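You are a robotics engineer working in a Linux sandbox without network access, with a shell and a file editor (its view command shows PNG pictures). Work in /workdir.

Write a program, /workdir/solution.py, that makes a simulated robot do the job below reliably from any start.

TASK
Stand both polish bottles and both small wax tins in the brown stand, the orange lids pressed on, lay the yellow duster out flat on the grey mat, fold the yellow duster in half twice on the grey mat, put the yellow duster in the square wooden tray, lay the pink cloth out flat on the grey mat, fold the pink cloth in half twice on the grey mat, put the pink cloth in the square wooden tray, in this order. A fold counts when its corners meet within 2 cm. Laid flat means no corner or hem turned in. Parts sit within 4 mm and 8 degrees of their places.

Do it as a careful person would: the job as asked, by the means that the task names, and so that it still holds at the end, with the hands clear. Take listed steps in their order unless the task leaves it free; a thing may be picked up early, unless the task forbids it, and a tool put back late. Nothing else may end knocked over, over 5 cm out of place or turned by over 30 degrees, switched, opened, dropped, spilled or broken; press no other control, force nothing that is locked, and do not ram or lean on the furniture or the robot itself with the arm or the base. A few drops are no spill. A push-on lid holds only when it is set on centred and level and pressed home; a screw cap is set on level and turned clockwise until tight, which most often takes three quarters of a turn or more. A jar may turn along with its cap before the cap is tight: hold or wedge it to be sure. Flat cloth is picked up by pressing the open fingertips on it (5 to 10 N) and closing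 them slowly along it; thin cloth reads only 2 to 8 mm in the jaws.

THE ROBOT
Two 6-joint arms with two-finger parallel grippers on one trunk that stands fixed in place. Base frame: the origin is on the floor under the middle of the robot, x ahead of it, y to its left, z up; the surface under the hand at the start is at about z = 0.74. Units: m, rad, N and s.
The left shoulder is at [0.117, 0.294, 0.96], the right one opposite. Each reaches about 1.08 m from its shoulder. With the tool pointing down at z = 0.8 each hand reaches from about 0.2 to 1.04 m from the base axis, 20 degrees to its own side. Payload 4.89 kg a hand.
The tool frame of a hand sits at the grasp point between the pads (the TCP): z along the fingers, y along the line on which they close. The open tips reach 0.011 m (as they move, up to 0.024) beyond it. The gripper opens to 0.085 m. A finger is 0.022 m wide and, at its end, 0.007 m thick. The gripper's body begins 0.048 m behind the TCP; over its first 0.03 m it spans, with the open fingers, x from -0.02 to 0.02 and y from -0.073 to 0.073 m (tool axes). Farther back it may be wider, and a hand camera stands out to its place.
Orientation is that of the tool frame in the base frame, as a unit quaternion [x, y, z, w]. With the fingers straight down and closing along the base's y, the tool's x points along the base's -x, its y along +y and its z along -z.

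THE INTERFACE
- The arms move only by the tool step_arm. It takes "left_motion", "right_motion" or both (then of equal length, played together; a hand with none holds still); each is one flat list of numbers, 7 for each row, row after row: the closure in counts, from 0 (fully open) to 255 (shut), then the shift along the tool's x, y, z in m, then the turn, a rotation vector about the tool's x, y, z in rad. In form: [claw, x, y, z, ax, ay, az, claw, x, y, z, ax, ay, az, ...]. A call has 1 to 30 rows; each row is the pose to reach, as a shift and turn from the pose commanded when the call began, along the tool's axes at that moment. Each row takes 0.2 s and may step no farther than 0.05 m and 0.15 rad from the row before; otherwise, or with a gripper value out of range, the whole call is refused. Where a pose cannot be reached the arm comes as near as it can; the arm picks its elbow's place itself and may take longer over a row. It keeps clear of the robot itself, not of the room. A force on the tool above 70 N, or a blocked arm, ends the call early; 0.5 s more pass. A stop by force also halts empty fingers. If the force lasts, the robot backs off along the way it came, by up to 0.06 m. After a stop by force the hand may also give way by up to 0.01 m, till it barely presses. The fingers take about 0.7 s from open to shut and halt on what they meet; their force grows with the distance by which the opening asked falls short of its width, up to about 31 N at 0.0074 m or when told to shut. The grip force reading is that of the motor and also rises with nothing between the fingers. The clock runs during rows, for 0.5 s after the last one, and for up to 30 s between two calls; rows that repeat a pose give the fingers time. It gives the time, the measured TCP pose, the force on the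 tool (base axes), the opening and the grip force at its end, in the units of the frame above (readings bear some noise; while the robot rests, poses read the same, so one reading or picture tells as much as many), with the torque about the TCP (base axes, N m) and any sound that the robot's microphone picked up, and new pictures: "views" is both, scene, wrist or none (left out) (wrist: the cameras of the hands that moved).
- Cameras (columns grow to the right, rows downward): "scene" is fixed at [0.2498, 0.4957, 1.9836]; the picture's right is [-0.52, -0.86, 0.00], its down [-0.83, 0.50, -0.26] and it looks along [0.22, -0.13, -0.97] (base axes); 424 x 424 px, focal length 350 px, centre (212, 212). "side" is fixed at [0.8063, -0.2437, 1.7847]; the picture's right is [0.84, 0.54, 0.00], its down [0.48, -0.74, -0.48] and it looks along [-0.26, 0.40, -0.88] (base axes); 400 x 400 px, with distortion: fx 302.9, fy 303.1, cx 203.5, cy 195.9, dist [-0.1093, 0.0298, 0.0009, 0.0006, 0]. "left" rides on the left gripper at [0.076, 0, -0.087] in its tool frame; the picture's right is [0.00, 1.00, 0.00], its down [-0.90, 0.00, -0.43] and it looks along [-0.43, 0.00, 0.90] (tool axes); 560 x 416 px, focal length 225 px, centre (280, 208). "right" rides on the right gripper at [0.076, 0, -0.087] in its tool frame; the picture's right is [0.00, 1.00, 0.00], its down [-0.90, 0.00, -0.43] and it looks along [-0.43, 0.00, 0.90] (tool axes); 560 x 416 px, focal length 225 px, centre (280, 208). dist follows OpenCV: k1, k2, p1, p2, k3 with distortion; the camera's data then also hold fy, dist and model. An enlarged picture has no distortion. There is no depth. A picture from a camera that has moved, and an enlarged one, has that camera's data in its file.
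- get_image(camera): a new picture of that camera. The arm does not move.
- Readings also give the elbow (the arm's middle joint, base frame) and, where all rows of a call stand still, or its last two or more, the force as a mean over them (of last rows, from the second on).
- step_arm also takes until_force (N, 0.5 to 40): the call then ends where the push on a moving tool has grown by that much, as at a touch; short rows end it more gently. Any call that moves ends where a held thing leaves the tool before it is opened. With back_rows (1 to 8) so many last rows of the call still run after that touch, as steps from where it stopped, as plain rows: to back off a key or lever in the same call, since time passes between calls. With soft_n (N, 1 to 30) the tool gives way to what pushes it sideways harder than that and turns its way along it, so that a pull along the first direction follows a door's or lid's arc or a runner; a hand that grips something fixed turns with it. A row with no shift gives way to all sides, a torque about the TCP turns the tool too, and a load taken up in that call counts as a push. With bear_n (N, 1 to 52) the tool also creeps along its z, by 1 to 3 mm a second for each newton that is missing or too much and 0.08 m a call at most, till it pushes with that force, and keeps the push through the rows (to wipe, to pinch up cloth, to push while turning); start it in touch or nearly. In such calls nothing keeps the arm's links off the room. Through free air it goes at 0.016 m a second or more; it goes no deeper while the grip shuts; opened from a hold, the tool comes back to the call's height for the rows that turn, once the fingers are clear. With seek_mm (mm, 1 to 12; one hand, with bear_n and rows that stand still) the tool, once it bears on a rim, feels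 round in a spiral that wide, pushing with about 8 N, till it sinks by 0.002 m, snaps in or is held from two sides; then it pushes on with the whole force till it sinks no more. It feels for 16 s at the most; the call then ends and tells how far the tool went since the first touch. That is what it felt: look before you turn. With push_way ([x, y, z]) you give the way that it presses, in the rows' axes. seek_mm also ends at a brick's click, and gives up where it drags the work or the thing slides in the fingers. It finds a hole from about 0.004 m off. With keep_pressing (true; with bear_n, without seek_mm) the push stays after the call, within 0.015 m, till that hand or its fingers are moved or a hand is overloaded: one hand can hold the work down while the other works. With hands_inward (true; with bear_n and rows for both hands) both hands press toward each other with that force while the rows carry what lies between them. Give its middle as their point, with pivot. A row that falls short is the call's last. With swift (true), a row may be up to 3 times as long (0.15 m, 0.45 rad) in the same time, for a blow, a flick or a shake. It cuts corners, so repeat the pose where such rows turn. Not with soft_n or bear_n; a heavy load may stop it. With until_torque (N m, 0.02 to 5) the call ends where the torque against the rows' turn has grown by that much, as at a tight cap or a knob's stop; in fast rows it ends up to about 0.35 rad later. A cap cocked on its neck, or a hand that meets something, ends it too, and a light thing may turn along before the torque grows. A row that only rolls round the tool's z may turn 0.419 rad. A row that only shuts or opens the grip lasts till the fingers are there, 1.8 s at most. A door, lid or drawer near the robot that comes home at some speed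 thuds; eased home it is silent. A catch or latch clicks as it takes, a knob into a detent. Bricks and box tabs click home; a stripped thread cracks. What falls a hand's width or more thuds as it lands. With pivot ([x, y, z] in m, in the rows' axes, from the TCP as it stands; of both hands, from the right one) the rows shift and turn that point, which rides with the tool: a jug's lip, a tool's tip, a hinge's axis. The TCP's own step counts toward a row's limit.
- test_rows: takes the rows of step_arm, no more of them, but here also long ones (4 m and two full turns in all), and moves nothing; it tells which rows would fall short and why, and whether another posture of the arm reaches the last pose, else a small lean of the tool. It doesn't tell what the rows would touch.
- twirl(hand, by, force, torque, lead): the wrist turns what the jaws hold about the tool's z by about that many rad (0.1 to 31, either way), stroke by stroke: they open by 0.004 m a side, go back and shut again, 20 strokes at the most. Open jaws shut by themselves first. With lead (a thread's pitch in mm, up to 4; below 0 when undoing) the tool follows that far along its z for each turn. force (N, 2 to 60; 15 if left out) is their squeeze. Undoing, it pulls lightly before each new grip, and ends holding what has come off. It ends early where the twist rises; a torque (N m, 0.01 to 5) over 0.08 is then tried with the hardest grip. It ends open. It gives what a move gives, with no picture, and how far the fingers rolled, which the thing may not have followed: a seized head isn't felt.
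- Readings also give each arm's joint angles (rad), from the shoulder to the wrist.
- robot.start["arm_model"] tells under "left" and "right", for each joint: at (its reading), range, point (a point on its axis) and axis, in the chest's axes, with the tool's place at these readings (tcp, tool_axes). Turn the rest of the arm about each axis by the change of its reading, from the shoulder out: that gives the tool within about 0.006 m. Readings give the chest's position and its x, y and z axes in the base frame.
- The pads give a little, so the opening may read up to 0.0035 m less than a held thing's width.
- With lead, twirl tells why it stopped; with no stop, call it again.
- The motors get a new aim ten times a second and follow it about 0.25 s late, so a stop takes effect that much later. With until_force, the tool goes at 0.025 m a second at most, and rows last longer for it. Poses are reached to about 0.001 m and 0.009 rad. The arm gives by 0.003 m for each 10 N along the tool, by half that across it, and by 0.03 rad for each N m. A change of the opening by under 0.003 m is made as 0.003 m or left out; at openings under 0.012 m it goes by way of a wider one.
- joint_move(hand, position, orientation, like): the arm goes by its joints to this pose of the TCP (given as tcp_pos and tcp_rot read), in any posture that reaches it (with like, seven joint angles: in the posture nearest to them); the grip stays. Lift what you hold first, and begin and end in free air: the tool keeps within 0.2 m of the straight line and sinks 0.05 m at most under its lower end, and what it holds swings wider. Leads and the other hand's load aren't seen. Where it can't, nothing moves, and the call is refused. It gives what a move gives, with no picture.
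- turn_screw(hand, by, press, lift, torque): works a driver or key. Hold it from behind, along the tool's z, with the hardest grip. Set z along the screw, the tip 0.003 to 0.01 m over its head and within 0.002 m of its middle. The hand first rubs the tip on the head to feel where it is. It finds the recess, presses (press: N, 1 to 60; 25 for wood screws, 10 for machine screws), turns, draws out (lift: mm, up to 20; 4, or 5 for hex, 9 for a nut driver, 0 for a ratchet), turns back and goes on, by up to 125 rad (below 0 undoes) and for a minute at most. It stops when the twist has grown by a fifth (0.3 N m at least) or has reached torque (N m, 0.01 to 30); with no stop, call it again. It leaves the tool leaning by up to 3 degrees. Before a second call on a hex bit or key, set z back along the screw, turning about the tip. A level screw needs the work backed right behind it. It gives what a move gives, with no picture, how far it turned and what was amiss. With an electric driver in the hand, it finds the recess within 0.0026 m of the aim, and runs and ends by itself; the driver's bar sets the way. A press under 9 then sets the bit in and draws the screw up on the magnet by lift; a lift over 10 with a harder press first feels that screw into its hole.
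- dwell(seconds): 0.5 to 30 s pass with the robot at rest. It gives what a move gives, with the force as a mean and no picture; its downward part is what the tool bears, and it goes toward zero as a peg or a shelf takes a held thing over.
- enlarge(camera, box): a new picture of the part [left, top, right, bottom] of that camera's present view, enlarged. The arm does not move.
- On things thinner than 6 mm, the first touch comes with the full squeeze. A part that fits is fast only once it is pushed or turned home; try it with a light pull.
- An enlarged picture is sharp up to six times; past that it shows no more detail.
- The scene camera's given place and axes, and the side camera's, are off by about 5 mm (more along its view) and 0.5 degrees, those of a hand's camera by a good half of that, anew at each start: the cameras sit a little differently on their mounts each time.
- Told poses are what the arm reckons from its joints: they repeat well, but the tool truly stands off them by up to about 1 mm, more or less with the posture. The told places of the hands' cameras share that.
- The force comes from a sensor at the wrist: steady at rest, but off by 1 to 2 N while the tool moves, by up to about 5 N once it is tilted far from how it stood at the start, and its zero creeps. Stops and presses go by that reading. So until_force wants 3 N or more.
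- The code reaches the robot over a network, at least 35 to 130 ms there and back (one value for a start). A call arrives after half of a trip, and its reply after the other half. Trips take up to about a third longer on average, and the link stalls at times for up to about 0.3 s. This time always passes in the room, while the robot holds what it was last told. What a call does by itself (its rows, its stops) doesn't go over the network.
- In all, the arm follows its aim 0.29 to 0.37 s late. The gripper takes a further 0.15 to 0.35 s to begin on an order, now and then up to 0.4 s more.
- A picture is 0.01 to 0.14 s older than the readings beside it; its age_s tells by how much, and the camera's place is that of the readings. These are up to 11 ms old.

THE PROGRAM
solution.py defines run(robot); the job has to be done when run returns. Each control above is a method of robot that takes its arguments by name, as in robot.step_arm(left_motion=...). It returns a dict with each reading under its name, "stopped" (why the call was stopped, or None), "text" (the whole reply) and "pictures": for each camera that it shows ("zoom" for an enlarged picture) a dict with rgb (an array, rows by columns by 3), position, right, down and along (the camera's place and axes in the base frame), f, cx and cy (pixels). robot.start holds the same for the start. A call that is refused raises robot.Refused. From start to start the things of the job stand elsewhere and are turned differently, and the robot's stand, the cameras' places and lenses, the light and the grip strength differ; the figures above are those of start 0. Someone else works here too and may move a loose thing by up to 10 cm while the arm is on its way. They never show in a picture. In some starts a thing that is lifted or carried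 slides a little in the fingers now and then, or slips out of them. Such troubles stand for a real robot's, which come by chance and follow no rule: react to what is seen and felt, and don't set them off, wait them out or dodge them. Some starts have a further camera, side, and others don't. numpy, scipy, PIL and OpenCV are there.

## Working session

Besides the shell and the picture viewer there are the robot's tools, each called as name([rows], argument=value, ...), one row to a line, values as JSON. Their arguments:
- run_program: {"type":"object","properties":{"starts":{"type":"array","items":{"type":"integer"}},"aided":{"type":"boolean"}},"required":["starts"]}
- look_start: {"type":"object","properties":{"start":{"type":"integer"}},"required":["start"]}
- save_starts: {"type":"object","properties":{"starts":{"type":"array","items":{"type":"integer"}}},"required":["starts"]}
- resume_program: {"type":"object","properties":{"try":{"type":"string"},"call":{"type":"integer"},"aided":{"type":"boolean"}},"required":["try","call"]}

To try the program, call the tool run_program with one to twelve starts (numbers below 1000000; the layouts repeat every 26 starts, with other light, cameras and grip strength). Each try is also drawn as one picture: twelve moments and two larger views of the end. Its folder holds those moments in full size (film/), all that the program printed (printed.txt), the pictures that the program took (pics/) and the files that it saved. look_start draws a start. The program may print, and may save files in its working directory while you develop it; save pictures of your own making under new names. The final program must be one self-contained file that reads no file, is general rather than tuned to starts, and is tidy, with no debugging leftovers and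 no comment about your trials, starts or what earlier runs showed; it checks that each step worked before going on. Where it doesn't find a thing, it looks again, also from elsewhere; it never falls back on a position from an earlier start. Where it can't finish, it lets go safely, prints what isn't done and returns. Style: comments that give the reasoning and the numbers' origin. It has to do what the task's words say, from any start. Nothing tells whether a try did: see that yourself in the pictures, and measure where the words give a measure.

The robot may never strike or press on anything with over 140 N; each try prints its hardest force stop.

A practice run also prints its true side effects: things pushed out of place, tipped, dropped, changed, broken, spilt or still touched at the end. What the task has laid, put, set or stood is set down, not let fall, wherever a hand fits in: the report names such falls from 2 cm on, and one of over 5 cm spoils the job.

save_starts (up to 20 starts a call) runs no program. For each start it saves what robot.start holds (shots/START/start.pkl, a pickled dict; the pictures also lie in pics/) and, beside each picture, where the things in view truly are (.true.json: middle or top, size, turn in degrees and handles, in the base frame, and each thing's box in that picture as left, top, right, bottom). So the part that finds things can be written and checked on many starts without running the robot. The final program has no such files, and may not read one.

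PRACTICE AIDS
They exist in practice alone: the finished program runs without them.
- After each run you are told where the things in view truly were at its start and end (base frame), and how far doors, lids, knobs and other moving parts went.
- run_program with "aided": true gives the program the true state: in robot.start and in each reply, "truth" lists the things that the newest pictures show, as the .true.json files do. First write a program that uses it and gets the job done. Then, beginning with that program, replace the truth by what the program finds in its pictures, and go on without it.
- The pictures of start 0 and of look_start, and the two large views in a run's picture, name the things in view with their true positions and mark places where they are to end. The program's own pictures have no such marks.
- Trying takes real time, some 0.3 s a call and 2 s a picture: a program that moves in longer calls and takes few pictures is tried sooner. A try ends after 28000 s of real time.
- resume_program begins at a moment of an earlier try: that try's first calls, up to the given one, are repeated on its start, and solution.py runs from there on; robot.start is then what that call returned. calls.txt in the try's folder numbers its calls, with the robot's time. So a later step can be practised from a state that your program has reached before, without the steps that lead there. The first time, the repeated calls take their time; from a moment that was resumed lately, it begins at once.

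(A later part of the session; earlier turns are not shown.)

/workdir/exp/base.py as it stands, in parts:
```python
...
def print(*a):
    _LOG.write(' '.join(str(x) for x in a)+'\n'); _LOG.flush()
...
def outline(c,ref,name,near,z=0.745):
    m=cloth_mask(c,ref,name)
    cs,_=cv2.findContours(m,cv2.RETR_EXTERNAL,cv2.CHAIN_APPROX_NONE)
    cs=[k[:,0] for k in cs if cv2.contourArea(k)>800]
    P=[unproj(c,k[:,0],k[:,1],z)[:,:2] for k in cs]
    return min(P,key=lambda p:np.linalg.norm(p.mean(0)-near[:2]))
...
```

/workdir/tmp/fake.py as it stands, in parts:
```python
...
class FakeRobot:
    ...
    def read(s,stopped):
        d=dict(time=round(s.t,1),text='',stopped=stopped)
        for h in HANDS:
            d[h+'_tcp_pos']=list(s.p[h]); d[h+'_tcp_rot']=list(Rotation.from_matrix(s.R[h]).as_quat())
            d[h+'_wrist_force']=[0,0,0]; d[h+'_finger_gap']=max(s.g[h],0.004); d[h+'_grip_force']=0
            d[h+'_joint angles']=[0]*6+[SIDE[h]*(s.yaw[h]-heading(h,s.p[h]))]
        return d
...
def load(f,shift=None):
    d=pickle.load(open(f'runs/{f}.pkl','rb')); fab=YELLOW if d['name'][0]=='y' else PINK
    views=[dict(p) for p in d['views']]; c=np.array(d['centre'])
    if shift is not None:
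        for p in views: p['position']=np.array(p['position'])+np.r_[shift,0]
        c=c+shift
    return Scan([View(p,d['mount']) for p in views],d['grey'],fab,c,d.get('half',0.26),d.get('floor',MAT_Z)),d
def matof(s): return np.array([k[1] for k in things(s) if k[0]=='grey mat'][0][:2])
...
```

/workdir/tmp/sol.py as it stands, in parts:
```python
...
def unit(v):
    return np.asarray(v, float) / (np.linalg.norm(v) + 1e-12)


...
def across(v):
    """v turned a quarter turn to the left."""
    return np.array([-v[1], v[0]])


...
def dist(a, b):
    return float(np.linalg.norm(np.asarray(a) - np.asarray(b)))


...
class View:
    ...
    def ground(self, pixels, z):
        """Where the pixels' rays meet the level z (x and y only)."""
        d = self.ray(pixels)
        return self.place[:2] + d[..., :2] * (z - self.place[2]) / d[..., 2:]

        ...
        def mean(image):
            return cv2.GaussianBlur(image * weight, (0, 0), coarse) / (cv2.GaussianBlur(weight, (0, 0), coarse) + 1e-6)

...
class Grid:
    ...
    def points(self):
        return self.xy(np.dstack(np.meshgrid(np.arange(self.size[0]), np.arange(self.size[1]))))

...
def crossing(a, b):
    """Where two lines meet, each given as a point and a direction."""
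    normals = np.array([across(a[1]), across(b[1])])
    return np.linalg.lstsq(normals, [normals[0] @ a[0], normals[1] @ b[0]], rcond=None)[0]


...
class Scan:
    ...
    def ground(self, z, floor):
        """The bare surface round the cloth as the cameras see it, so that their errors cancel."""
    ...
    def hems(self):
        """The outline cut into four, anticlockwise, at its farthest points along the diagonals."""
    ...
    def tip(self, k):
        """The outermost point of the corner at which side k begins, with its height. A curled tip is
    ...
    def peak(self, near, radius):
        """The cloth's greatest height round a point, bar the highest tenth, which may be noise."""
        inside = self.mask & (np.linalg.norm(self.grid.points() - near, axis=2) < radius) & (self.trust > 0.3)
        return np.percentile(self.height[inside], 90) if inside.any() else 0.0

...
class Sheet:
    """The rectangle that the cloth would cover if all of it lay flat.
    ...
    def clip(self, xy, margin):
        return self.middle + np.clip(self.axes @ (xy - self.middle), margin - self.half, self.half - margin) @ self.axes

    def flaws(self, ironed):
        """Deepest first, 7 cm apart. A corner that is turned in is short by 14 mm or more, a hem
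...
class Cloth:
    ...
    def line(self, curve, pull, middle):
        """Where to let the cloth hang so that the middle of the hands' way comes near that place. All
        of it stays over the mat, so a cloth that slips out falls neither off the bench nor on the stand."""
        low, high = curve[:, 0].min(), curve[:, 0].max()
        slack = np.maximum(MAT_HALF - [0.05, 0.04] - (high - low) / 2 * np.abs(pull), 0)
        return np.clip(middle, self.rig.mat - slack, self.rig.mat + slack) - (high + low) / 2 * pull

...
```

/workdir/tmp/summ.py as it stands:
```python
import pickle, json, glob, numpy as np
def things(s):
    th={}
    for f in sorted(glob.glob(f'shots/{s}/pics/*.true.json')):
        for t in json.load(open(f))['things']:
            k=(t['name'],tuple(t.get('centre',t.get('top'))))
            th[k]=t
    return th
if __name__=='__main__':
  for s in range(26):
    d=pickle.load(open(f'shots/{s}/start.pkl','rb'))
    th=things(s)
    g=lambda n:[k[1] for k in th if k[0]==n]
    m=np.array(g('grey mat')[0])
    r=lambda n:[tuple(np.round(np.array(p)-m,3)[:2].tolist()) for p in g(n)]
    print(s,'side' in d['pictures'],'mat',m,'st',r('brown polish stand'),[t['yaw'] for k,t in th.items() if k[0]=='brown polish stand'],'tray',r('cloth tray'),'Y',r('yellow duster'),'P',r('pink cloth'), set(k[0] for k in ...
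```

View /workdir/tmp/m.png

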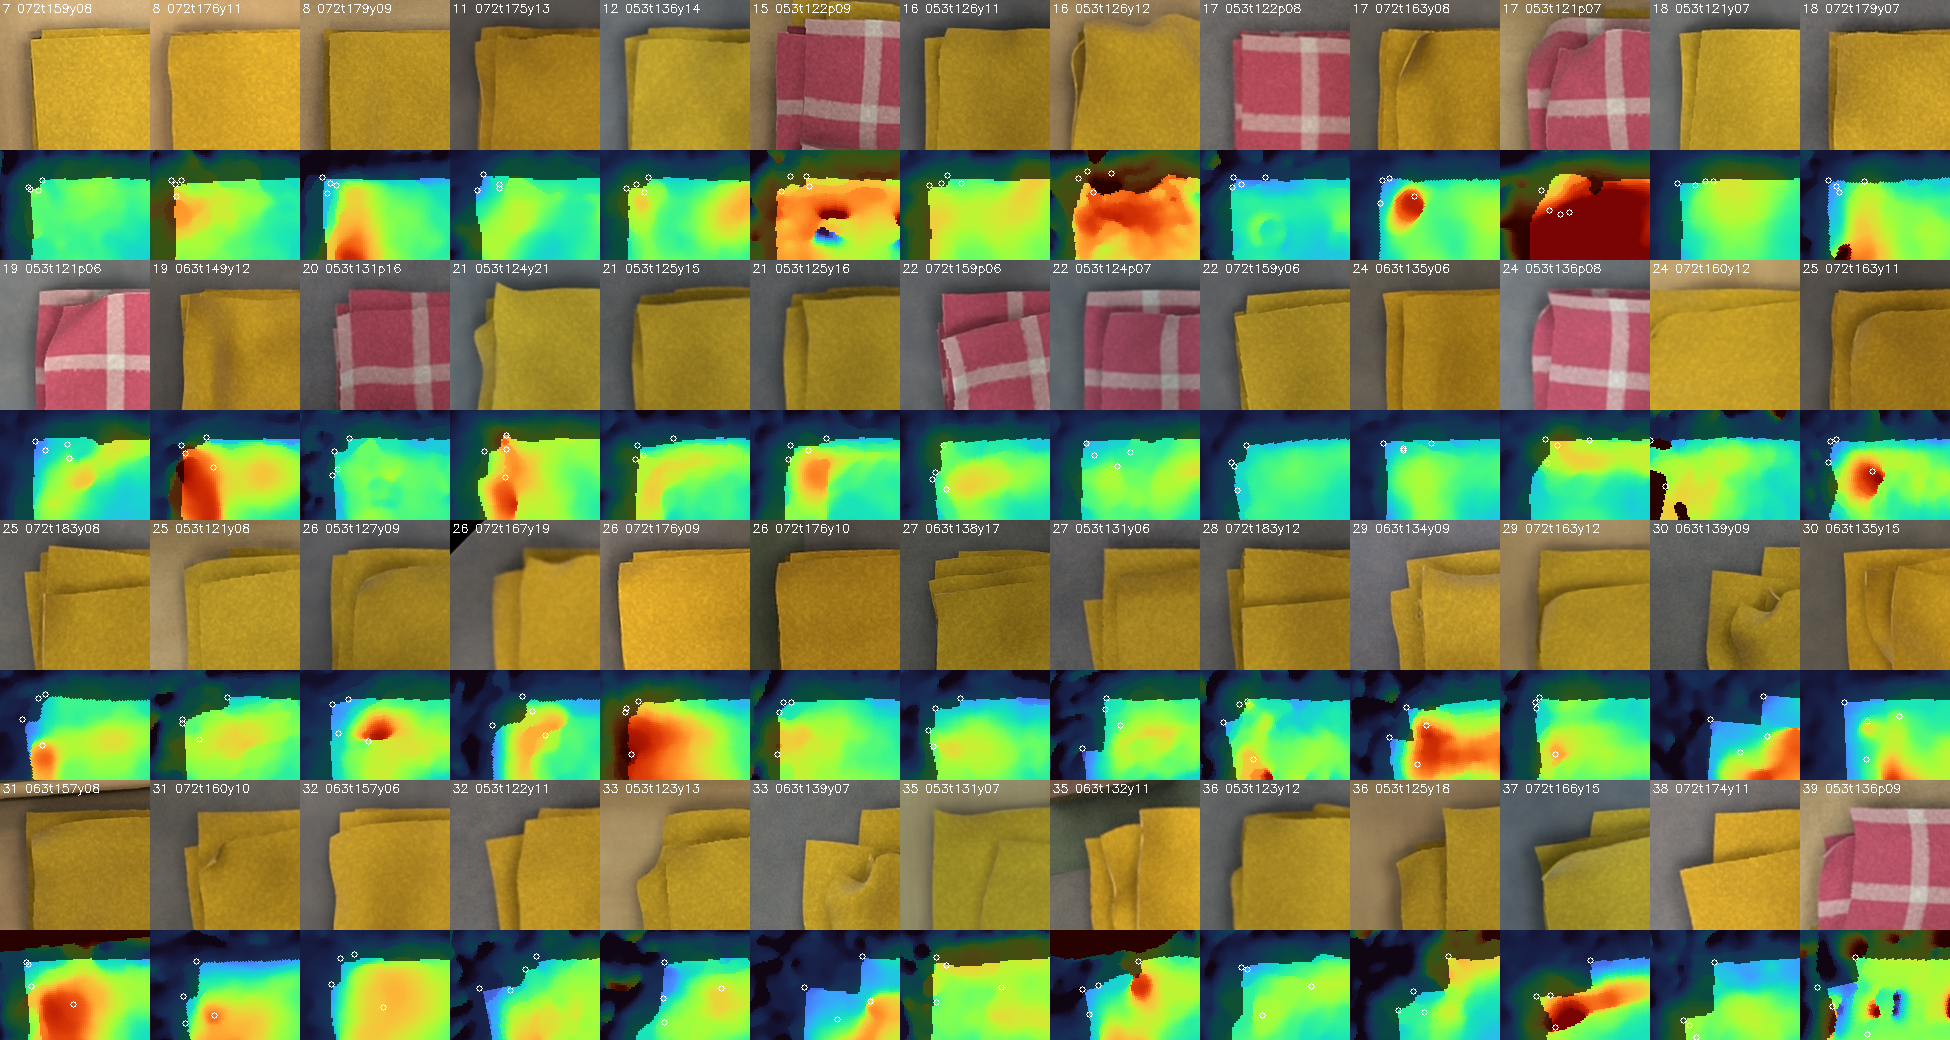

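```bash
cd /workdir; export PYTHONPATH=$PYTHONPATH:tmp; cat > tmp/t34.py <<'E'
from fake import *
seen=[]; out=[]
for f in sorted(glob.glob('tmp/sc/P_*')):
    s,d,kind,e1,e2=pickle.load(open(f,'rb')); c=np.array(d['truth']['own_corners'])
    sig=(f[:21],np.linalg.norm(c[:,None]-c,axis=2))
    if any(a==sig[0] and np.abs(b-sig[1]).max()<0.002 for a,b in seen): continue
    seen.append(sig)
    if e2>0.05: continue
    out.append((f,s,d,e2))
pickle.dump(out,open('tmp/packs.pkl','wb')); print(len(out))
E
python3 tmp/t34.py; cat > tmp/t35.py <<'E'
from fake import *
rows=[]
for f,s,d,e2 in pickle.load(open('tmp/packs.pkl','rb')):
    c=np.array(d['truth']['own_corners'])
    k=int(np.argmin([dist(h.ends[0],c[:,:2].mean(0)) for h in s.hems])); H=s.hems; O=H[k].ends[0]
    ext=[]
    for a,opp,first in ((H[k],H[k-2],True),(H[k-1],H[k-3],False)):
        depth=(a.points-opp.line[0])@opp.inward; run=np.abs((a.points-O)@a.along)
        ext.append((depth[run<0.05].max(),np.median(depth[run>0.09]) if (run>0.09).any() else 0,np.median(opp.rim)))
    ext=np.array(ext)*1000
    if ext[0,1]<ext[1,1]: ext=ext[::-1]
    t=s.tip(k); C=H[k-2].ends[0]
    ang=np.degrees(np.arccos(np.clip(H[k-2].along@-H[k-3].along,-1,1)))
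    q=c[:,:2]; 
    rows.append((e2*1000,'%s%s%s'%(f[9:12],f[17:21],f[-7:-4]),'area %d'%(s.area*1e4),'ext1 %d %d r%d'%tuple(ext[0]),'ext2 %d %d r%d'%tuple(ext[1]),'diag %d'%(dist(t[:2],C)*1000),'ang %d'%ang,'short %d z %d'%(dist(t[:2],O)*1000,t[2]*1000),'pk %d all %d'%(s.peak(O,0.04)*1000,s.peak(s.middle,0.2)*1000),'T' if d.get('floor',0)>0.745 else ''))
for r in sorted(rows): print('%2d'%r[0],*r[1:])
E
python3 tmp/t35.py
```

```text
71
 7 072t159y08 area 233 ext1 159 156 r5 ext2 147 146 r12 diag 214 ang 89 short 2 z 6 pk 8 all 10 T
 8 072t176y11 area 231 ext1 158 156 r3 ext2 147 145 r12 diag 211 ang 93 short 5 z 5 pk 13 all 11 T
 8 072t179y09 area 230 ext1 157 154 r5 ext2 146 146 r13 diag 216 ang 89 short 3 z 3 pk 15 all 15 T
11 072t175y13 area 221 ext1 158 155 r14 ext2 148 137 r20 diag 207 ang 94 short 2 z 0 pk 10 all 19 
12 053t136y14 area 231 ext1 160 154 r5 ext2 145 146 r15 diag 211 ang 90 short 4 z 10 pk 10 all 16 
15 053t122p09 area 226 ext1 156 155 r10 ext2 146 145 r27 diag 206 ang 90 short 7 z 19 pk 17 all 26 T
16 053t126y11 area 237 ext1 158 156 r6 ext2 152 148 r15 diag 211 ang 92 short 4 z 11 pk 12 all 13 
16 053t126y12 area 222 ext1 156 154 r5 ext2 146 143 r20 diag 199 ang 94 short 4 z 20 pk 19 all 17 T
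17 072t179y08 area 229 ext1 153 153 r6 ext2 148 146 r14 diag 215 ang 87 short 1 z 0 pk 12 all 15 
17 053t122p08 area 242 ext1 161 157 r4 ext2 153 149 r12 diag 217 ang 92 short 1 z 3 pk 7 all 11 
17 072t163y08 area 221 ext1 158 153 r8 ext2 150 137 r15 diag 202 ang 98 short 1 z 1 pk 17 all 17 
17 053t121p07 area 217 ext1 154 149 r22 ext2 143 143 r27 diag 203 ang 88 short 8 z 14 pk 30 all 29 T
18 053t121y07 area 235 ext1 157 155 r5 ext2 152 147 r15 diag 213 ang 92 short 1 z 2 pk 11 all 13 
18 072t179y07 area 230 ext1 157 154 r5 ext2 147 147 r14 diag 217 ang 88 short 1 z 0 pk 13 all 15 
19 053t121p06 area 239 ext1 161 151 r8 ext2 154 149 r15 diag 213 ang 95 short 2 z 0 pk 11 all 13 
19 063t149y12 area 220 ext1 158 158 r11 ext2 140 137 r17 diag 209 ang 89 short 3 z 9 pk 19 all 17 
20 063t149y13 area 223 ext1 159 157 r12 ext2 141 140 r16 diag 209 ang 90 short 4 z 8 pk 20 all 17 
20 053t131p16 area 243 ext1 156 157 r9 ext2 156 152 r9 diag 220 ang 87 short 5 z 6 pk 8 all 10 
21 053t124y21 area 235 ext1 158 156 r8 ext2 153 146 r12 diag 208 ang 91 short 12 z 18 pk 16 all 13 
21 053t125y15 area 235 ext1 161 154 r8 ext2 150 147 r14 diag 211 ang 93 short 6 z 6 pk 12 all 13 
21 053t125y16 area 239 ext1 159 154 r9 ext2 156 148 r11 diag 212 ang 94 short 6 z 2 pk 15 all 12 
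21 053t125y17 area 238 ext1 157 154 r9 ext2 157 149 r11 diag 213 ang 93 short 5 z 3 pk 14 all 12 
22 072t183y10 area 230 ext1 161 148 r15 ext2 156 146 r8 diag 209 ang 96 short 0 z 5 pk 11 all 18 
22 072t159p06 area 243 ext1 161 156 r6 ext2 159 146 r15 diag 217 ang 93 short 6 z 7 pk 12 all 14 
22 053t124p07 area 246 ext1 162 156 r9 ext2 157 150 r17 diag 215 ang 95 short 1 z 1 pk 9 all 16 
22 053t124p08 area 249 ext1 163 156 r7 ext2 162 151 r13 diag 215 ang 98 short 1 z 1 pk 9 all 13 
22 072t159y06 area 230 ext1 156 154 r10 ext2 149 143 r14 diag 213 ang 88 short 7 z 5 pk 8 all 13 
24 063t135y06 area 235 ext1 157 158 r10 ext2 155 143 r17 diag 219 ang 90 short 2 z 3 pk 10 all 16 
24 053t136p08 area 241 ext1 158 156 r11 ext2 159 148 r17 diag 206 ang 96 short 11 z 15 pk 12 all 16 
24 072t160y12 area 226 ext1 159 148 r6 ext2 153 146 r13 diag 213 ang 93 short 19 z 1 pk 12 all 13 T
25 063t135y07 area 236 ext1 160 158 r8 ext2 155 143 r17 diag 218 ang 91 short 3 z 3 pk 10 all 16 
25 072t163y11 area 215 ext1 158 151 r14 ext2 138 136 r15 diag 205 ang 92 short 1 z 0 pk 17 all 20 
25 072t183y08 area 221 ext1 162 147 r14 ext2 144 146 r12 diag 205 ang 93 short 3 z 3 pk 14 all 21 
25 053t121y08 area 231 ext1 162 154 r15 ext2 144 144 r22 diag 211 ang 89 short 8 z 3 pk 12 all 20 T
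26 053t127y09 area 238 ext1 160 153 r14 ext2 154 149 r11 diag 212 ang 94 short 2 z 2 pk 15 all 12 
26 072t167y20 area 238 ext1 163 154 r6 ext2 154 145 r14 diag 212 ang 92 short 12 z 0 pk 16 all 13 
26 072t167y19 area 235 ext1 161 153 r6 ext2 154 144 r15 diag 212 ang 91 short 12 z 0 pk 14 all 14 
26 072t176y09 area 228 ext1 156 152 r8 ext2 150 144 r16 diag 203 ang 96 short 4 z 14 pk 19 all 16 
26 072t176y10 area 234 ext1 159 154 r5 ext2 152 144 r17 diag 207 ang 96 short 3 z 4 pk 12 all 15 
27 063t138y17 area 226 ext1 157 157 r14 ext2 145 143 r15 diag 213 ang 86 short 6 z 6 pk 11 all 17 
27 053t131y06 area 236 ext1 156 151 r11 ext2 164 147 r18 diag 211 ang 94 short 11 z 4 pk 11 all 16 
28 063t139y10 area 233 ext1 166 151 r17 ext2 162 139 r21 diag 207 ang 101 short 19 z 0 pk 15 all 24 
28 072t183y12 area 218 ext1 161 149 r15 ext2 152 132 r15 diag 197 ang 101 short 5 z 7 pk 13 all 21 
29 063t134y09 area 229 ext1 162 155 r23 ext2 153 139 r17 diag 213 ang 92 short 12 z 1 pk 18 all 26 
29 072t163y12 area 223 ext1 158 151 r9 ext2 153 138 r17 diag 206 ang 97 short 4 z 2 pk 12 all 20 T
30 063t139y09 area 232 ext1 162 144 r16 ext2 165 140 r18 diag 201 ang 106 short 18 z 0 pk 7 all 24 
30 063t135y15 area 231 ext1 157 158 r13 ext2 160 135 r15 diag 218 ang 92 short 7 z 2 pk 10 all 21 
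31 063t157y08 area 228 ext1 156 157 r5 ext2 143 146 r12 diag 217 ang 86 short 2 z 1 pk 18 all 14 T
31 072t160y10 area 238 ext1 161 151 r4 ext2 159 145 r16 diag 213 ang 95 short 9 z 0 pk 14 all 15 
32 063t157y06 area 228 ext1 163 159 r8 ext2 141 142 r16 diag 214 ang 88 short 5 z 1 pk 13 all 15 
32 053t122y11 area 237 ext1 166 152 r4 ext2 151 147 r15 diag 215 ang 91 short 14 z 0 pk 11 all 23 
33 053t123y13 area 227 ext1 153 154 r16 ext2 156 142 r19 diag 209 ang 88 short 15 z 3 pk 9 all 20 T
33 063t139y07 area 232 ext1 168 141 r17 ext2 162 134 r20 diag 196 ang 111 short 19 z 1 pk 4 all 29 
34 063t139y08 area 235 ext1 165 140 r18 ext2 167 138 r15 diag 198 ang 112 short 17 z 0 pk 6 all 25 
35 053t131y07 area 231 ext1 152 152 r17 ext2 162 142 r20 diag 212 ang 95 short 1 z 12 pk 12 all 30 T
35 063t132y11 area 243 ext1 168 160 r9 ext2 151 146 r12 diag 215 ang 91 short 13 z 4 pk 16 all 14 
36 053t123y12 area 231 ext1 158 156 r13 ext2 150 145 r13 diag 212 ang 89 short 6 z 0 pk 9 all 13 
36 053t125y18 area 244 ext1 166 153 r14 ext2 159 150 r14 diag 212 ang 92 short 21 z 11 pk 12 all 15 T
37 072t166y15 area 234 ext1 163 155 r9 ext2 150 144 r14 diag 213 ang 89 short 18 z 8 pk 22 all 14 
38 072t174y11 area 242 ext1 157 154 r11 ext2 164 152 r14 diag 214 ang 90 short 13 z 6 pk 9 all 13 
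39 053t136p09 area 225 ext1 154 152 r26 ext2 151 150 r40 diag 208 ang 88 short 8 z 13 pk 10 all 42 T
41 053t124y22 area 246 ext1 173 153 r11 ext2 157 150 r10 diag 211 ang 94 short 18 z 7 pk 11 all 14 
43 072t175y06 area 238 ext1 176 153 r15 ext2 149 148 r18 diag 217 ang 89 short 21 z 2 pk 7 all 18 
44 063t137y10 area 243 ext1 166 157 r11 ext2 154 151 r18 diag 212 ang 93 short 8 z 0 pk 12 all 16 
44 053t127y10 area 235 ext1 160 152 r13 ext2 153 146 r14 diag 210 ang 95 short 2 z 2 pk 11 all 17 
45 053t124y23 area 220 ext1 154 153 r12 ext2 151 138 r17 diag 209 ang 87 short 13 z 8 pk 21 all 23 T
45 063t137y11 area 251 ext1 169 159 r9 ext2 156 153 r16 diag 220 ang 91 short 9 z 2 pk 6 all 14 T
47 072t183y13 area 226 ext1 159 150 r18 ext2 159 133 r14 diag 199 ang 103 short 7 z 7 pk 11 all 20 T
48 063t137y09 area 244 ext1 168 158 r12 ext2 154 152 r20 diag 217 ang 91 short 9 z 0 pk 10 all 17 
49 072t158y11 area 244 ext1 157 152 r7 ext2 164 149 r14 diag 212 ang 97 short 5 z 12 pk 9 all 13 
49 053t122y12 area 229 ext1 162 153 r6 ext2 147 144 r18 diag 215 ang 91 short 1 z 1 pk 13 all 16 T
```

```bash
cd /workdir; export PYTHONPATH=$PYTHONPATH:tmp; cat tmp/t23.py; python3 -c "
from fake import *
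print([(k,matof(k).round(3).tolist()) for k in range(26)])"; cat > tmp/t36.py <<'E'
from fake import *
rows=[]; seen=[]
for f in sorted(glob.glob('tmp/sc/S_*')):
    s,d,kind,e1,e2=pickle.load(open(f,'rb')); c=np.array(d['truth']['own_corners'])
    sig=(f[:21],np.linalg.norm(c[:,None]-c,axis=2))
    if any(a==sig[0] and np.abs(b-sig[1]).max()<0.003 for a,b in seen) or d['stage']==0: continue
    seen.append(sig)
    H=s.hems; k=min(range(4),key=lambda k:np.abs((c[:,:2]-H[k].line[0])@H[k].inward).mean()); a,opp=H[k],H[k-2]
    depth=(a.points-opp.line[0])@opp.inward; o=[]
    for j in (0,1):
        O=a.ends[j]; run=np.abs((a.points-O)@a.along); t=s.tip((k+j)%4); q=c[np.argsort(np.linalg.norm(c[:,:2]-O,axis=1))[:2]]
        side=H[(k+2*j-1)%4]; skew=np.degrees(np.arcsin(abs(side.along@opp.along)))
        o.append('| e %2d z%2d: w %d sh %2d z %2d pk %2d sk %d'%(dist(q[0,:2],q[1,:2])*1000,q[:,2].max()*1000-742,depth[run<0.05].max()*1000,dist(t[:2],O)*1000,t[2]*1000,s.peak(O,0.035)*1000,skew))
    rows.append((e1*1000,'%s%s%s'%(f[9:12],f[17:21],f[-7:-4]),'a %d L %d'%(s.area*1e4,a.length*1000),*o))
for r in sorted(rows): print('%2d'%r[0],*r[1:])
E
python3 tmp/t36.py
```

```text
from fake import *
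import traceback
out=[]
sol.note=lambda *a: out.append(' '.join(map(str,a))) if not str(a[0]).startswith(('  bear','  shut','  lifted','  laid','  ironed','  stretch','  !!','  plans')) else None
Hands.peek=lambda *a: None
cv2.imwrite=lambda *a: None
V['tag']='x'
for s in map(int,sys.argv[1:]):
    mat=matof(s); print('==',s,mat)
    for rep in range(2):
        rig=rig_for(mat); tray=Tray(rig); tray.middle,tray.along=mat+[0.2-0.04*rep,-0.43],way(1.48+0.18*rep)
        tray.find=lambda: rig.travel({LEFT: rig.park(LEFT), RIGHT: rig.vantage(RIGHT, tray.middle, 0.42, heading(RIGHT, tray.middle))}, JAW, hold=2)
        rig.truth=[]
        h=Hands(rig); h.chance=np.random.default_rng(s)
        c=Cloth(rig,h,tray,PINK); out.clear(); T=time.time()
        try:
            sc=synth(c.site,0.292,0.313,0.05+rep*np.pi/2)
            c.fold_once(sc)
            if c.open_side is None: raise Trouble('no fold1')
            for _ in range(2):
                if not c.ridge_side.any():
                    sc=synth(c.place,0.157,0.293,bearing(c.open_side)); out.append('%s'%c.on_mat(sc.outline)); c.fold_again(sc)
            sc=synth(c.place,0.148,0.158,bearing(c.ridge_side))
            out.append('%s %s'%(c.on_mat(sc.outline),(c.place-mat).round(2)))
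            c.stow(sc)
            sc=synth(c.place,0.148,0.158,bearing(c.ridge_side))
            c.stow(sc)
        except Trouble as e: out.append('TROUBLE %s'%e)
        except Exception: traceback.print_exc()
        print('  ',' | '.join(re.sub(r'\[\[\[.*','',x.strip().replace('array','').replace(' ',''))[:62] for x in out),'%.1fs'%(time.time()-T))
[(0, [0.605, 0.405]), (1, [0.755, 0.205]), (2, [0.555, 0.505]), (3, [0.605, 0.355]), (4, [0.855, 0.005]), (5, [0.655, 0.405]), (6, [0.705, 0.405]), (7, [0.655, 0.005]), (8, [0.655, 0.455]), (9, [0.655, 0.405]), (10, [0.555, 0.455]), (11, [0.555, 0.405]), (12, [0.555, 0.405]), (13, [0.855, 0.005]), (14, [0.605, 0.355]), (15, [0.855, 0.005]), (16, [0.555, 0.455]), (17, [0.555, 0.405]), (18, [0.705, 0.355]), (19, [0.505, 0.355]), (20, [0.605, 0.455]), (21, [0.555, 0.405]), (22, [0.655, 0.455]), (23, [0.705, 0.055]), (24, [0.555, 0.455]), (25, [0.555, 0.505])]
 3 072t175y12 a 464 L 291 | e  3 z 8: w 157 sh  2 z  5 pk  8 sk 0 | e  3 z16: w 156 sh  7 z  6 pk 11 sk 1
 3 053t123p07 a 482 L 297 | e  3 z 7: w 162 sh  2 z  5 pk  8 sk 0 | e  3 z25: w 161 sh  9 z 23 pk 19 sk 0
 4 072t161y23 a 465 L 294 | e  4 z 9: w 156 sh  1 z  4 pk  5 sk 0 | e  2 z 6: w 155 sh  5 z  5 pk  7 sk 0
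 5 053t131p15 a 478 L 297 | e  3 z 8: w 160 sh  3 z  7 pk  8 sk 0 | e  5 z 8: w 160 sh  2 z  2 pk  6 sk 0
 6 072t174y10 a 463 L 292 | e  6 z 3: w 157 sh  2 z  0 pk  7 sk 2 | e  6 z 8: w 156 sh  2 z  6 pk  7 sk 0
 7 053t121y06 a 459 L 295 | e  7 z 6: w 154 sh  4 z  1 pk  6 sk 2 | e  1 z 7: w 156 sh  1 z  7 pk  8 sk 0
 7 053t119y14 a 449 L 277 | e  7 z15: w 156 sh  2 z  3 pk 12 sk 0 | e  7 z14: w 157 sh 14 z  6 pk  6 sk 3
 8 063t135y05 a 459 L 291 | e  1 z 2: w 158 sh  5 z  2 pk  7 sk 2 | e  8 z 8: w 157 sh  2 z  8 pk  9 sk 0
 8 072t161y15 a 467 L 294 | e  8 z 8: w 156 sh  1 z  4 pk  6 sk 0 | e  5 z 2: w 155 sh  4 z  1 pk  6 sk 0
 8 072t175y05 a 464 L 293 | e  3 z 4: w 156 sh  3 z  2 pk  5 sk 0 | e  8 z20: w 156 sh  1 z  8 pk  8 sk 0
 8 053t125y14 a 466 L 300 | e  8 z12: w 153 sh  6 z 12 pk 11 sk 0 | e  5 z10: w 157 sh  4 z  3 pk  8 sk 1
 8 063t149y11 a 464 L 291 | e  5 z 7: w 157 sh  2 z  1 pk  9 sk 2 | e  8 z 3: w 157 sh  2 z  0 pk 12 sk 0
 9 063t139y06 a 458 L 307 | e  7 z 3: w 147 sh  1 z  0 pk  9 sk 0 | e  9 z13: w 145 sh  2 z  0 pk  7 sk 3
 9 072t179y06 a 465 L 294 | e  2 z 3: w 155 sh  4 z  2 pk 12 sk 0 | e  9 z 7: w 155 sh  0 z  0 pk  6 sk 0
 9 053t126p10 a 474 L 294 | e  4 z12: w 159 sh  7 z 10 pk 10 sk 1 | e  9 z14: w 158 sh  2 z  9 pk 12 sk 0
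 9 053t136y13 a 462 L 289 | e  9 z10: w 156 sh  3 z  1 pk  5 sk 0 | e  4 z16: w 157 sh  4 z  3 pk 15 sk 1
10 053t119y29 a 458 L 285 | e  7 z19: w 154 sh 10 z 13 pk  8 sk 4 | e 10 z 6: w 159 sh  5 z  5 pk  8 sk 0
10 063t130y13 a 445 L 285 | e  8 z 8: w 156 sh  2 z  6 pk 12 sk 3 | e 10 z 7: w 147 sh  7 z  9 pk 12 sk 1
11 072t161y06 a 471 L 297 | e 11 z 5: w 158 sh  1 z  5 pk  6 sk 0 | e  5 z 3: w 156 sh  4 z  0 pk  7 sk 0
11 063t157y05 a 462 L 294 | e 10 z 5: w 161 sh  6 z  2 pk  7 sk 1 | e 11 z16: w 155 sh  3 z  6 pk 18 sk 0
11 053t129y09 a 458 L 294 | e 11 z 3: w 156 sh  2 z  2 pk  3 sk 0 | e  8 z10: w 153 sh  2 z  5 pk  5 sk 0
11 053t131y05 a 468 L 297 | e 11 z 4: w 155 sh  0 z  3 pk  1 sk 0 | e  7 z 8: w 157 sh  3 z  2 pk 11 sk 0
11 063t138y16 a 461 L 289 | e 11 z12: w 155 sh  1 z  2 pk  8 sk 1 | e  5 z 4: w 156 sh  1 z  1 pk  7 sk 1
12 053t125y08 a 468 L 304 | e 12 z 6: w 155 sh  7 z  3 pk 10 sk 1 | e  9 z 5: w 155 sh  2 z  4 pk  6 sk 1
12 072t159y05 a 465 L 297 | e 12 z 7: w 156 sh  3 z  6 pk  9 sk 0 | e  6 z 5: w 156 sh  6 z  4 pk  5 sk 1
12 053t124p06 a 475 L 294 | e 12 z13: w 158 sh  2 z  1 pk  5 sk 0 | e  7 z 3: w 158 sh  0 z  1 pk  9 sk 2
12 053t125p10 a 476 L 298 | e 12 z12: w 158 sh  3 z  0 pk  7 sk 0 | e  5 z11: w 158 sh  6 z  9 pk  9 sk 0
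12 063t133y07 a 452 L 305 | e  5 z 5: w 149 sh  2 z  1 pk  9 sk 0 | e 12 z 8: w 147 sh  3 z  8 pk 15 sk 2
12 063t133y06 a 452 L 310 | e  5 z 5: w 148 sh  1 z  0 pk  8 sk 0 | e 12 z 7: w 143 sh  3 z  9 pk 16 sk 0
12 053t120y14 a 468 L 301 | e  6 z 2: w 156 sh  4 z  1 pk  8 sk 1 | e 12 z10: w 153 sh  2 z  5 pk 17 sk 1
13 072t159p05 a 474 L 298 | e  8 z 9: w 158 sh  6 z  9 pk  6 sk 0 | e 13 z 9: w 159 sh  3 z  4 pk  6 sk 0
13 063t132y10 a 462 L 299 | e 13 z 3: w 160 sh  7 z  1 pk  8 sk 0 | e 11 z12: w 158 sh  3 z  3 pk 12 sk 0
14 072t158y09 a 469 L 302 | e 14 z 3: w 154 sh  1 z  0 pk  4 sk 1 | e  6 z14: w 156 sh  2 z 12 pk 11 sk 0
14 072t183y07 a 465 L 297 | e  9 z 2: w 153 sh  5 z  3 pk 10 sk 0 | e 14 z16: w 155 sh  3 z  4 pk 13 sk 0
14 063t133y08 a 403 L 275 | e 10 z 5: w 151 sh 39 z  0 pk  8 sk 14 | e 14 z 8: w 149 sh  6 z 10 pk 15 sk 8
14 063t134y07 a 456 L 292 | e 14 z 7: w 154 sh  1 z  2 pk 14 sk 0 | e  7 z 8: w 155 sh  2 z  0 pk  6 sk 1
14 063t134y08 a 457 L 289 | e 14 z 7: w 159 sh  1 z  1 pk 17 sk 1 | e  8 z 8: w 157 sh  2 z  2 pk  6 sk 0
15 053t126y10 a 467 L 296 | e  5 z 7: w 155 sh  7 z  5 pk 10 sk 1 | e 15 z17: w 156 sh  3 z  4 pk 11 sk 0
15 063t137y08 a 455 L 290 | e 15 z 3: w 154 sh  3 z  5 pk 15 sk 1 | e  5 z11: w 156 sh  6 z  9 pk 18 sk 0
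15 063t149y05 a 459 L 292 | e 15 z 3: w 155 sh  3 z  0 pk 14 sk 2 | e 12 z 4: w 155 sh  1 z  4 pk 15 sk 0
15 063t153y06 a 446 L 290 | e 13 z10: w 155 sh  6 z  5 pk  8 sk 0 | e 15 z 3: w 157 sh  2 z  2 pk 10 sk 1
15 053t124y20 a 462 L 284 | e  9 z25: w 157 sh  7 z 21 pk 16 sk 3 | e 15 z22: w 157 sh  4 z  1 pk 19 sk 1
15 053t121p05 a 473 L 300 | e 15 z13: w 158 sh  6 z  0 pk 10 sk 1 | e  4 z11: w 157 sh  3 z  8 pk  8 sk 1
15 053t123p18 a 483 L 300 | e  6 z 8: w 160 sh  7 z  6 pk  8 sk 0 | e 15 z18: w 159 sh  1 z  0 pk 17 sk 0
15 053t127y08 a 466 L 292 | e  8 z 3: w 156 sh  1 z  0 pk  4 sk 0 | e 15 z20: w 156 sh  4 z  0 pk 10 sk 0
15 053t122p07 a 485 L 304 | e  7 z 3: w 160 sh  6 z  0 pk  4 sk 1 | e 15 z17: w 159 sh  3 z  1 pk 15 sk 1
15 053t136p07 a 487 L 303 | e 15 z17: w 159 sh 15 z 12 pk 13 sk 1 | e 15 z 8: w 160 sh  1 z  1 pk 12 sk 0
16 072t176y07 a 469 L 296 | e 16 z11: w 158 sh  1 z  0 pk 11 sk 0 | e  6 z 7: w 157 sh  6 z  6 pk  8 sk 0
16 053t131p08 a 470 L 299 | e  8 z 3: w 159 sh  1 z  1 pk  7 sk 0 | e 16 z 9: w 158 sh 10 z  8 pk 12 sk 1
17 053t122y10 a 464 L 294 | e  5 z 5: w 154 sh  8 z  1 pk  7 sk 0 | e 17 z16: w 155 sh  2 z  0 pk 15 sk 0
17 053t120y05 a 467 L 302 | e  8 z 1: w 154 sh  6 z  1 pk  6 sk 0 | e 17 z 3: w 155 sh  1 z  0 pk  7 sk 2
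18 072t166y14 a 460 L 293 | e 18 z23: w 155 sh  3 z  4 pk 14 sk 0 | e  4 z13: w 155 sh  3 z 12 pk  7 sk 1
19 072t163y07 a 468 L 296 | e  5 z 2: w 156 sh  4 z  1 pk  8 sk 0 | e 19 z17: w 156 sh  4 z  2 pk 12 sk 1
20 063t153y13 a 415 L 291 | e 20 z 4: w 157 sh 17 z  3 pk 12 sk 1 | e 15 z22: w 141 sh  9 z 21 pk 14 sk 0
21 072t160y09 a 465 L 293 | e  8 z13: w 156 sh  5 z 11 pk 11 sk 0 | e 21 z14: w 155 sh  1 z  1 pk  9 sk 0
22 063t130y14 a 452 L 283 | e  8 z 8: w 156 sh  0 z  5 pk 12 sk 3 | e 22 z 8: w 157 sh  6 z  7 pk 13 sk 1
23 063t130y15 a 447 L 282 | e  9 z 7: w 158 sh  7 z  4 pk 10 sk 5 | e 23 z10: w 154 sh  2 z 10 pk 13 sk 1
23 053t127y27 a 469 L 300 | e 13 z10: w 155 sh  8 z  4 pk  9 sk 1 | e 23 z22: w 156 sh  0 z  1 pk 17 sk 0
23 072t167y18 a 464 L 296 | e  7 z14: w 157 sh  5 z 10 pk 14 sk 0 | e 23 z 8: w 155 sh  2 z  6 pk  8 sk 0
26 063t148y09 a 443 L 299 | e  7 z21: w 145 sh  2 z  8 pk 20 sk 2 | e 26 z 3: w 147 sh  0 z  3 pk 14 sk 1
27 063t148y08 a 451 L 311 | e  7 z 7: w 143 sh  3 z  0 pk 17 sk 0 | e 27 z 3: w 145 sh  1 z  3 pk 12 sk 2
27 063t148y10 a 442 L 298 | e  8 z 3: w 148 sh  2 z  2 pk  6 sk 2 | e 27 z 3: w 148 sh  1 z  2 pk 14 sk 2
30 063t135y14 a 458 L 313 | e 21 z 7: w 143 sh 10 z  8 pk  7 sk 4 | e 30 z17: w 136 sh 17 z 17 pk 16 sk 5
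32 053t123y11 a 451 L 298 | e 32 z 1: w 143 sh  2 z  1 pk  7 sk 3 | e 14 z18: w 158 sh  5 z  4 pk  8 sk 1
```

```bash
cd /workdir; export PYTHONPATH=$PYTHONPATH:tmp; cat > tmp/t37.py <<'E'
from fake import *
last=None
for f in sorted(glob.glob('tmp/sc/F_%s*'%sys.argv[1]),key=lambda f:(f[:21],f[-7]!='y',f)):
    s,d,kind,e1,e2=pickle.load(open(f,'rb')); c=np.array(d['truth']['own_corners'])
    sh=Sheet(s); T=np.array([sh.middle+(sh.half*[a,b])@sh.axes for a in(-1,1) for b in(-1,1)])
    tips=[s.tip(k) for k in range(4)]; o=[]
    for x in c:
        I=T[np.argmin(np.linalg.norm(T-x[:2],axis=1))]; t=min(tips,key=lambda t:dist(t[:2],I)); k=unit(sh.middle-I)
        o.append('%2d/%2d(%2d/%2d)'%((x[:2]-I)@k*1000,x[2]*1000-742,(t[:2]-I)@k*1000,t[2]*1000))
    L=open('runs/%s/log.txt'%f[9:21]).read().split('\n'); i=[j for j,l in enumerate(L) if l.startswith('scan %s %d '%(f[-7],int(f[-6:-4])))][0]
    acts=[]
    for l in L[i+1:]:
        if l.startswith('scan'): break
        if re.match('[A-Z]{3}',l): acts.append(l.split()[0][:2]+('f' if 'flip' in l else ''))
    print(f[18:21],f[-7:-4],'%d'%(d['truth']['lies_open']*100),*o,[round(x.depth*1000) for x in sh.flaws([])],*acts)
E
python3 tmp/t37.py 072
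```

```text
158 y06 97 -5/ 8(-4/ 7)  8/ 1( 8/ 0)  4/ 4( 4/ 2) 15/15(13/ 9) [14] IR
158 y07 97 -5/ 8(-3/ 8)  8/ 1( 8/ 0)  4/ 4( 5/ 4) 10/13(10/ 9) [15] NU
158 y08 99  0/ 9( 1/ 9)  7/ 1( 8/ 1)  0/ 4( 0/ 4)  4/12( 5/ 9) [] FO
159 y04 97  0/ 1( 1/ 0)  8/ 1( 9/ 1)  1/ 1( 2/ 3)  3/ 1( 2/ 1) [] FO
159 p04 97  0/ 1( 0/ 0)  7/ 7( 8/ 7) -3/ 1(-4/ 0)  7/ 1( 7/ 3) [] FO
160 y08 100  2/ 9( 3/ 7) 14/11(10/ 5)  0/ 9( 1/ 8)  1/ 1( 3/ 4) [] FO
161 y05 99 -1/ 1( 0/ 0)  5/ 3( 6/ 5)  0/ 1( 0/ 2)  4/ 9( 6/ 8) [] FO
161 y14 100  0/ 1( 1/ 0)  1/ 5( 2/ 4) -2/ 1( 0/ 1)  3/ 5( 3/ 4) [] FO
161 y22 100  0/ 5( 0/ 2) -1/ 5( 1/ 6)  0/ 1( 0/ 1)  3/ 6( 4/ 6) [] FO
163 y04 97 16/ 1( 8/10) 17/16(14/10)  1/ 6( 2/ 5)  7/ 1( 8/ 0) [16, 14] DR
163 y05 98  3/ 1( 4/ 1) 19/17(16/10) -1/ 6( 0/ 4)  3/ 1( 3/ 0) [18] IR
163 y06 98  3/ 1( 4/ 3) 12/15(13/14)  0/ 6( 2/ 6)  2/ 1( 3/ 1) [13] FO
166 y07 97  0/ 2( 0/ 2) 13/ 8(13/ 6)  0/ 2( 0/ 0) 22/ 1(11/ 5) [16, 15] IR IR
166 y08 97  0/ 2( 1/ 3) 12/ 9(12/ 7)  0/ 2( 1/ 1) 22/ 1(11/ 6) [16, 14] PAf TR
166 y09 97  6/ 1( 9/ 4) 22/ 9(17/ 2)  0/ 2( 2/ 3) 21/ 1(10/ 4) [20, 14] PAf
166 y10 98  2/ 8( 4/ 6)  9/ 1(11/ 2)  3/13( 4/11) 17/15(13/10) [15, 14] DR
166 y11 99  3/ 9( 6/ 8) 10/ 1(12/ 5)  1/13( 2/10) 17/15(13/10) [15, 13] DR
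166 y12 98  3/ 8( 6/ 8)  7/ 1( 9/ 1)  2/13( 3/ 8) 17/15(12/11) [14, 12] IR IR
166 y13 98  3/ 8( 5/ 6)  7/ 1( 9/ 2)  2/13( 4/11)  9/16( 8/14) [] FO
167 y10 97 -2/ 1( 0/ 0) 27/ 1(16/ 3)  0/ 1( 0/ 0)  5/ 6( 7/ 6) [21] DR
167 y11 98  0/ 1( 0/ 1) 23/ 1(11/ 0) -1/ 1( 0/ 1)  3/ 6( 3/ 4) [18] IR
167 y12 98  0/ 1( 0/ 0) 25/ 1(13/ 1) -1/ 1( 0/ 1)  2/ 6( 2/ 4) [19] PAf
167 y13 100  3/16( 5/14) 18/12(12/ 5)  0/ 4( 0/ 5) 11/12(11/12) [16, 12] DR
167 y14 98  1/16( 3/11) 19/12(13/ 5)  1/ 4( 1/ 3) 11/12(11/13) [16] IR
167 y15 97  2/16( 6/15)  9/12(10/10)  0/ 4( 1/ 4) 11/12(11/11) [12] DR
167 y16 98  4/16( 8/17)  4/12( 5/11) -1/ 4( 0/ 5) 13/12(13/13) [13] IR
167 y17 98  4/16( 6/14)  6/12( 6/10)  0/ 4( 0/ 4)  4/ 7( 4/ 5) [] FO
174 y07 97  0/ 1( 1/ 2)  0/ 1( 2/ 0) 23/25(15/16)  5/-1( 6/ 0) [16] IR
174 y08 97  0/ 1( 0/ 0)  0/ 1( 2/ 1)  5/15( 8/15)  5/-1( 7/ 1) [] NU
174 y09 99  3/ 1( 4/ 0)  3/ 1( 5/ 0)  0/13( 0/11)  2/ 1( 3/ 1) [] FO
175 y04 99 10/19(10/17)  0/ 1( 1/ 0)  1/ 9( 2/ 8)  2/ 1( 3/ 1) [] FO
175 y09 98  4/ 9( 5/ 7) 22/ 1(10/ 3)  7/11( 7/ 9)  0/ 2( 1/ 1) [14] DR
175 y10 100  3/ 9( 3/ 6) 21/ 1( 8/ 2)  6/12( 7/10)  0/ 2( 0/ 1) [13] IR
175 y11 100  3/ 9( 5/10) 22/ 1(10/ 4)  6/12( 8/10) -1/ 2( 1/ 4) [15] FO
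176 y05 98 -2/ 1( 0/ 1)  2/ 1( 3/ 0)  1/ 1( 2/ 0)  8/ 9( 9/ 9) [] NU
176 y06 99 -3/ 1(-2/ 0)  4/ 1( 4/ 0)  3/ 1( 4/ 0)  8/10( 9/11) [] FO
176 p05 96  3/ 6( 2/ 4) 38/ 1(31/10) -1/ 6(-1/ 5)  5/11( 4/ 8) [37] DR
176 p06 97  3/ 6( 3/ 5) 18/15(16/15) -1/ 6(-2/ 6)  4/10( 4/ 9) [15] IR
176 p07 97  3/ 6( 4/ 6) 16/14(14/14) -1/ 6(-2/ 6)  4/10( 4/10) [14] NU
176 p08 99  4/ 7( 1/ 3)  9/14( 7/11) -1/ 7(-2/ 6)  5/10( 5/ 9) [] FO FA
179 y04 98  0/ 1( 0/ 0)  2/ 4( 4/ 3)  0/ 4( 2/ 4) 14/19(12/16) [15] DR
179 y05 97 -1/ 1( 0/ 0)  1/ 3( 1/ 3)  2/ 4( 2/ 3)  3/11( 4/10) [] FO
179 p08 97 26/ 3(24/21) 41/ 1(23/10)  2/ 1( 0/ 0)  0/-1( 0/ 0) [27, 27] IR IR FA
183 y05 99 -1/ 1(-1/ 1)  6/ 7( 8/ 6) -2/ 1( 0/ 0)  4/13( 5/14) [14] DR
183 y06 99  1/ 1( 1/ 2)  6/ 7( 7/ 7) -4/ 1(-1/ 1)  6/14( 9/15) [] FO
```

```bash
cd /workdir; export PYTHONPATH=$PYTHONPATH:tmp; cat > tmp/t38.py <<'E'
from fake import *
R=[]
for f in sorted(glob.glob('tmp/sc/F_*')):
    s,d,kind,e1,e2=pickle.load(open(f,'rb')); c=np.array(d['truth']['own_corners'])
    for k in range(4):
        t=s.tip(k); x=c[np.argmin(np.linalg.norm(c[:,:2]-t[:2],axis=1))]; out=-unit(s.hems[k].inward+s.hems[k-1].inward)
        lines=[]
        for h,sg in ((s.hems[k],1),(s.hems[k-1],-1)):
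            run=sg*(h.points-s.hems[k].ends[0])@h.along; p=h.points[(run>0.025)&(run<0.075)]
            if len(p)<8: break
            lines.append((p.mean(0),unit(p[-4:].mean(0)-p[:4].mean(0))))
        else:
            O=crossing(*lines); tipo=s.outline[np.argmax(s.outline@out)]
            # width of the silhouette 4 mm behind its tip
            W=[]
            for v,sil in zip(s.views,s.silhouettes):
                p=v.ground(sil,s.floor+t[2]); p=p[p@out>(p@out).max()-0.004]; W.append(np.ptp(p@across(out)))
            R.append(((O-x[:2])@out,x[2]-0.742,(O-t[:2])@out,(O-tipo)@out,t[2],np.median(W),(d['name'][0]=='p')/1000))
R=np.array(R)*1000
def st(name,m): print(name,m.sum(),*['%s %s'%(n,np.percentile(R[m,i],[2,10,50,90,98]).round(0).astype(int)) for i,n in((2,'cham'),(4,'z'),(5,'W'))])
st('flat ',(R[:,0]<8)&(R[:,1]<8)); st('curl8-13',(R[:,0]<10)&(R[:,1]>=8)&(R[:,1]<13)); st('curl13+',(R[:,0]<12)&(R[:,1]>=13)); st('over',(R[:,0]>=12)&(R[:,1]>=3)); st('under',(R[:,0]>=12)&(R[:,1]<3)); st('hook',(R[:,0]>=8)&(R[:,0]<12)&(R[:,1]<8))
bad=R[:,0]>=14; good=R[:,0]<10
for name,v in (('cham',R[:,2]),('W',R[:,5]),('cham-.4z',R[:,2]-0.4*R[:,4]),('W-.5z',R[:,5]-0.5*R[:,4]),('mix',R[:,2]+0.5*R[:,5]-0.5*R[:,4])):
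    print(name,[(round(th,1),int((v[bad]<=th).sum()),int((v[good]>th).sum())) for th in np.percentile(v[good],[90,95,97,99]).tolist()],bad.sum(),good.sum())
E
python3 tmp/t38.py
```

```text
flat  468 cham [-4 -2  1  4  6] z [ 0  0  2  7 12] W [ 7  8 11 15 21]
curl8-13 94 cham [-7 -2  2  7  9] z [ 6  7  9 11 14] W [ 7  8 10 16 22]
curl13+ 74 cham [-6 -4  2  8 10] z [ 9 10 13 16 17] W [ 6  6  9 18 23]
over 39 cham [-1  7  9 12 13] z [ 3  4  7 14 16] W [ 7 12 26 32 59]
under 48 cham [-1  3  8 10 10] z [ 0  0  4  8 11] W [12 13 27 43 57]
hook 9 cham [-4  3  8  9  9] z [ 4  5  9 11 11] W [ 8  9 26 34 48]
cham [(4.9, 10, 64), (6.3, 16, 32), (7.7, 27, 19), (8.6, 37, 7)] 72 633
W [(15.3, 10, 64), (17.9, 15, 32), (20.6, 20, 19), (22.6, 26, 7)] 72 633
cham-.4z [(2.8, 11, 64), (3.9, 15, 32), (4.6, 17, 19), (5.5, 23, 7)] 72 633
W-.5z [(13.0, 11, 64), (15.9, 16, 32), (18.5, 21, 19), (20.9, 28, 7)] 72 633
mix [(9.2, 3, 64), (11.0, 6, 32), (12.3, 14, 19), (15.4, 20, 7)] 72 633
```

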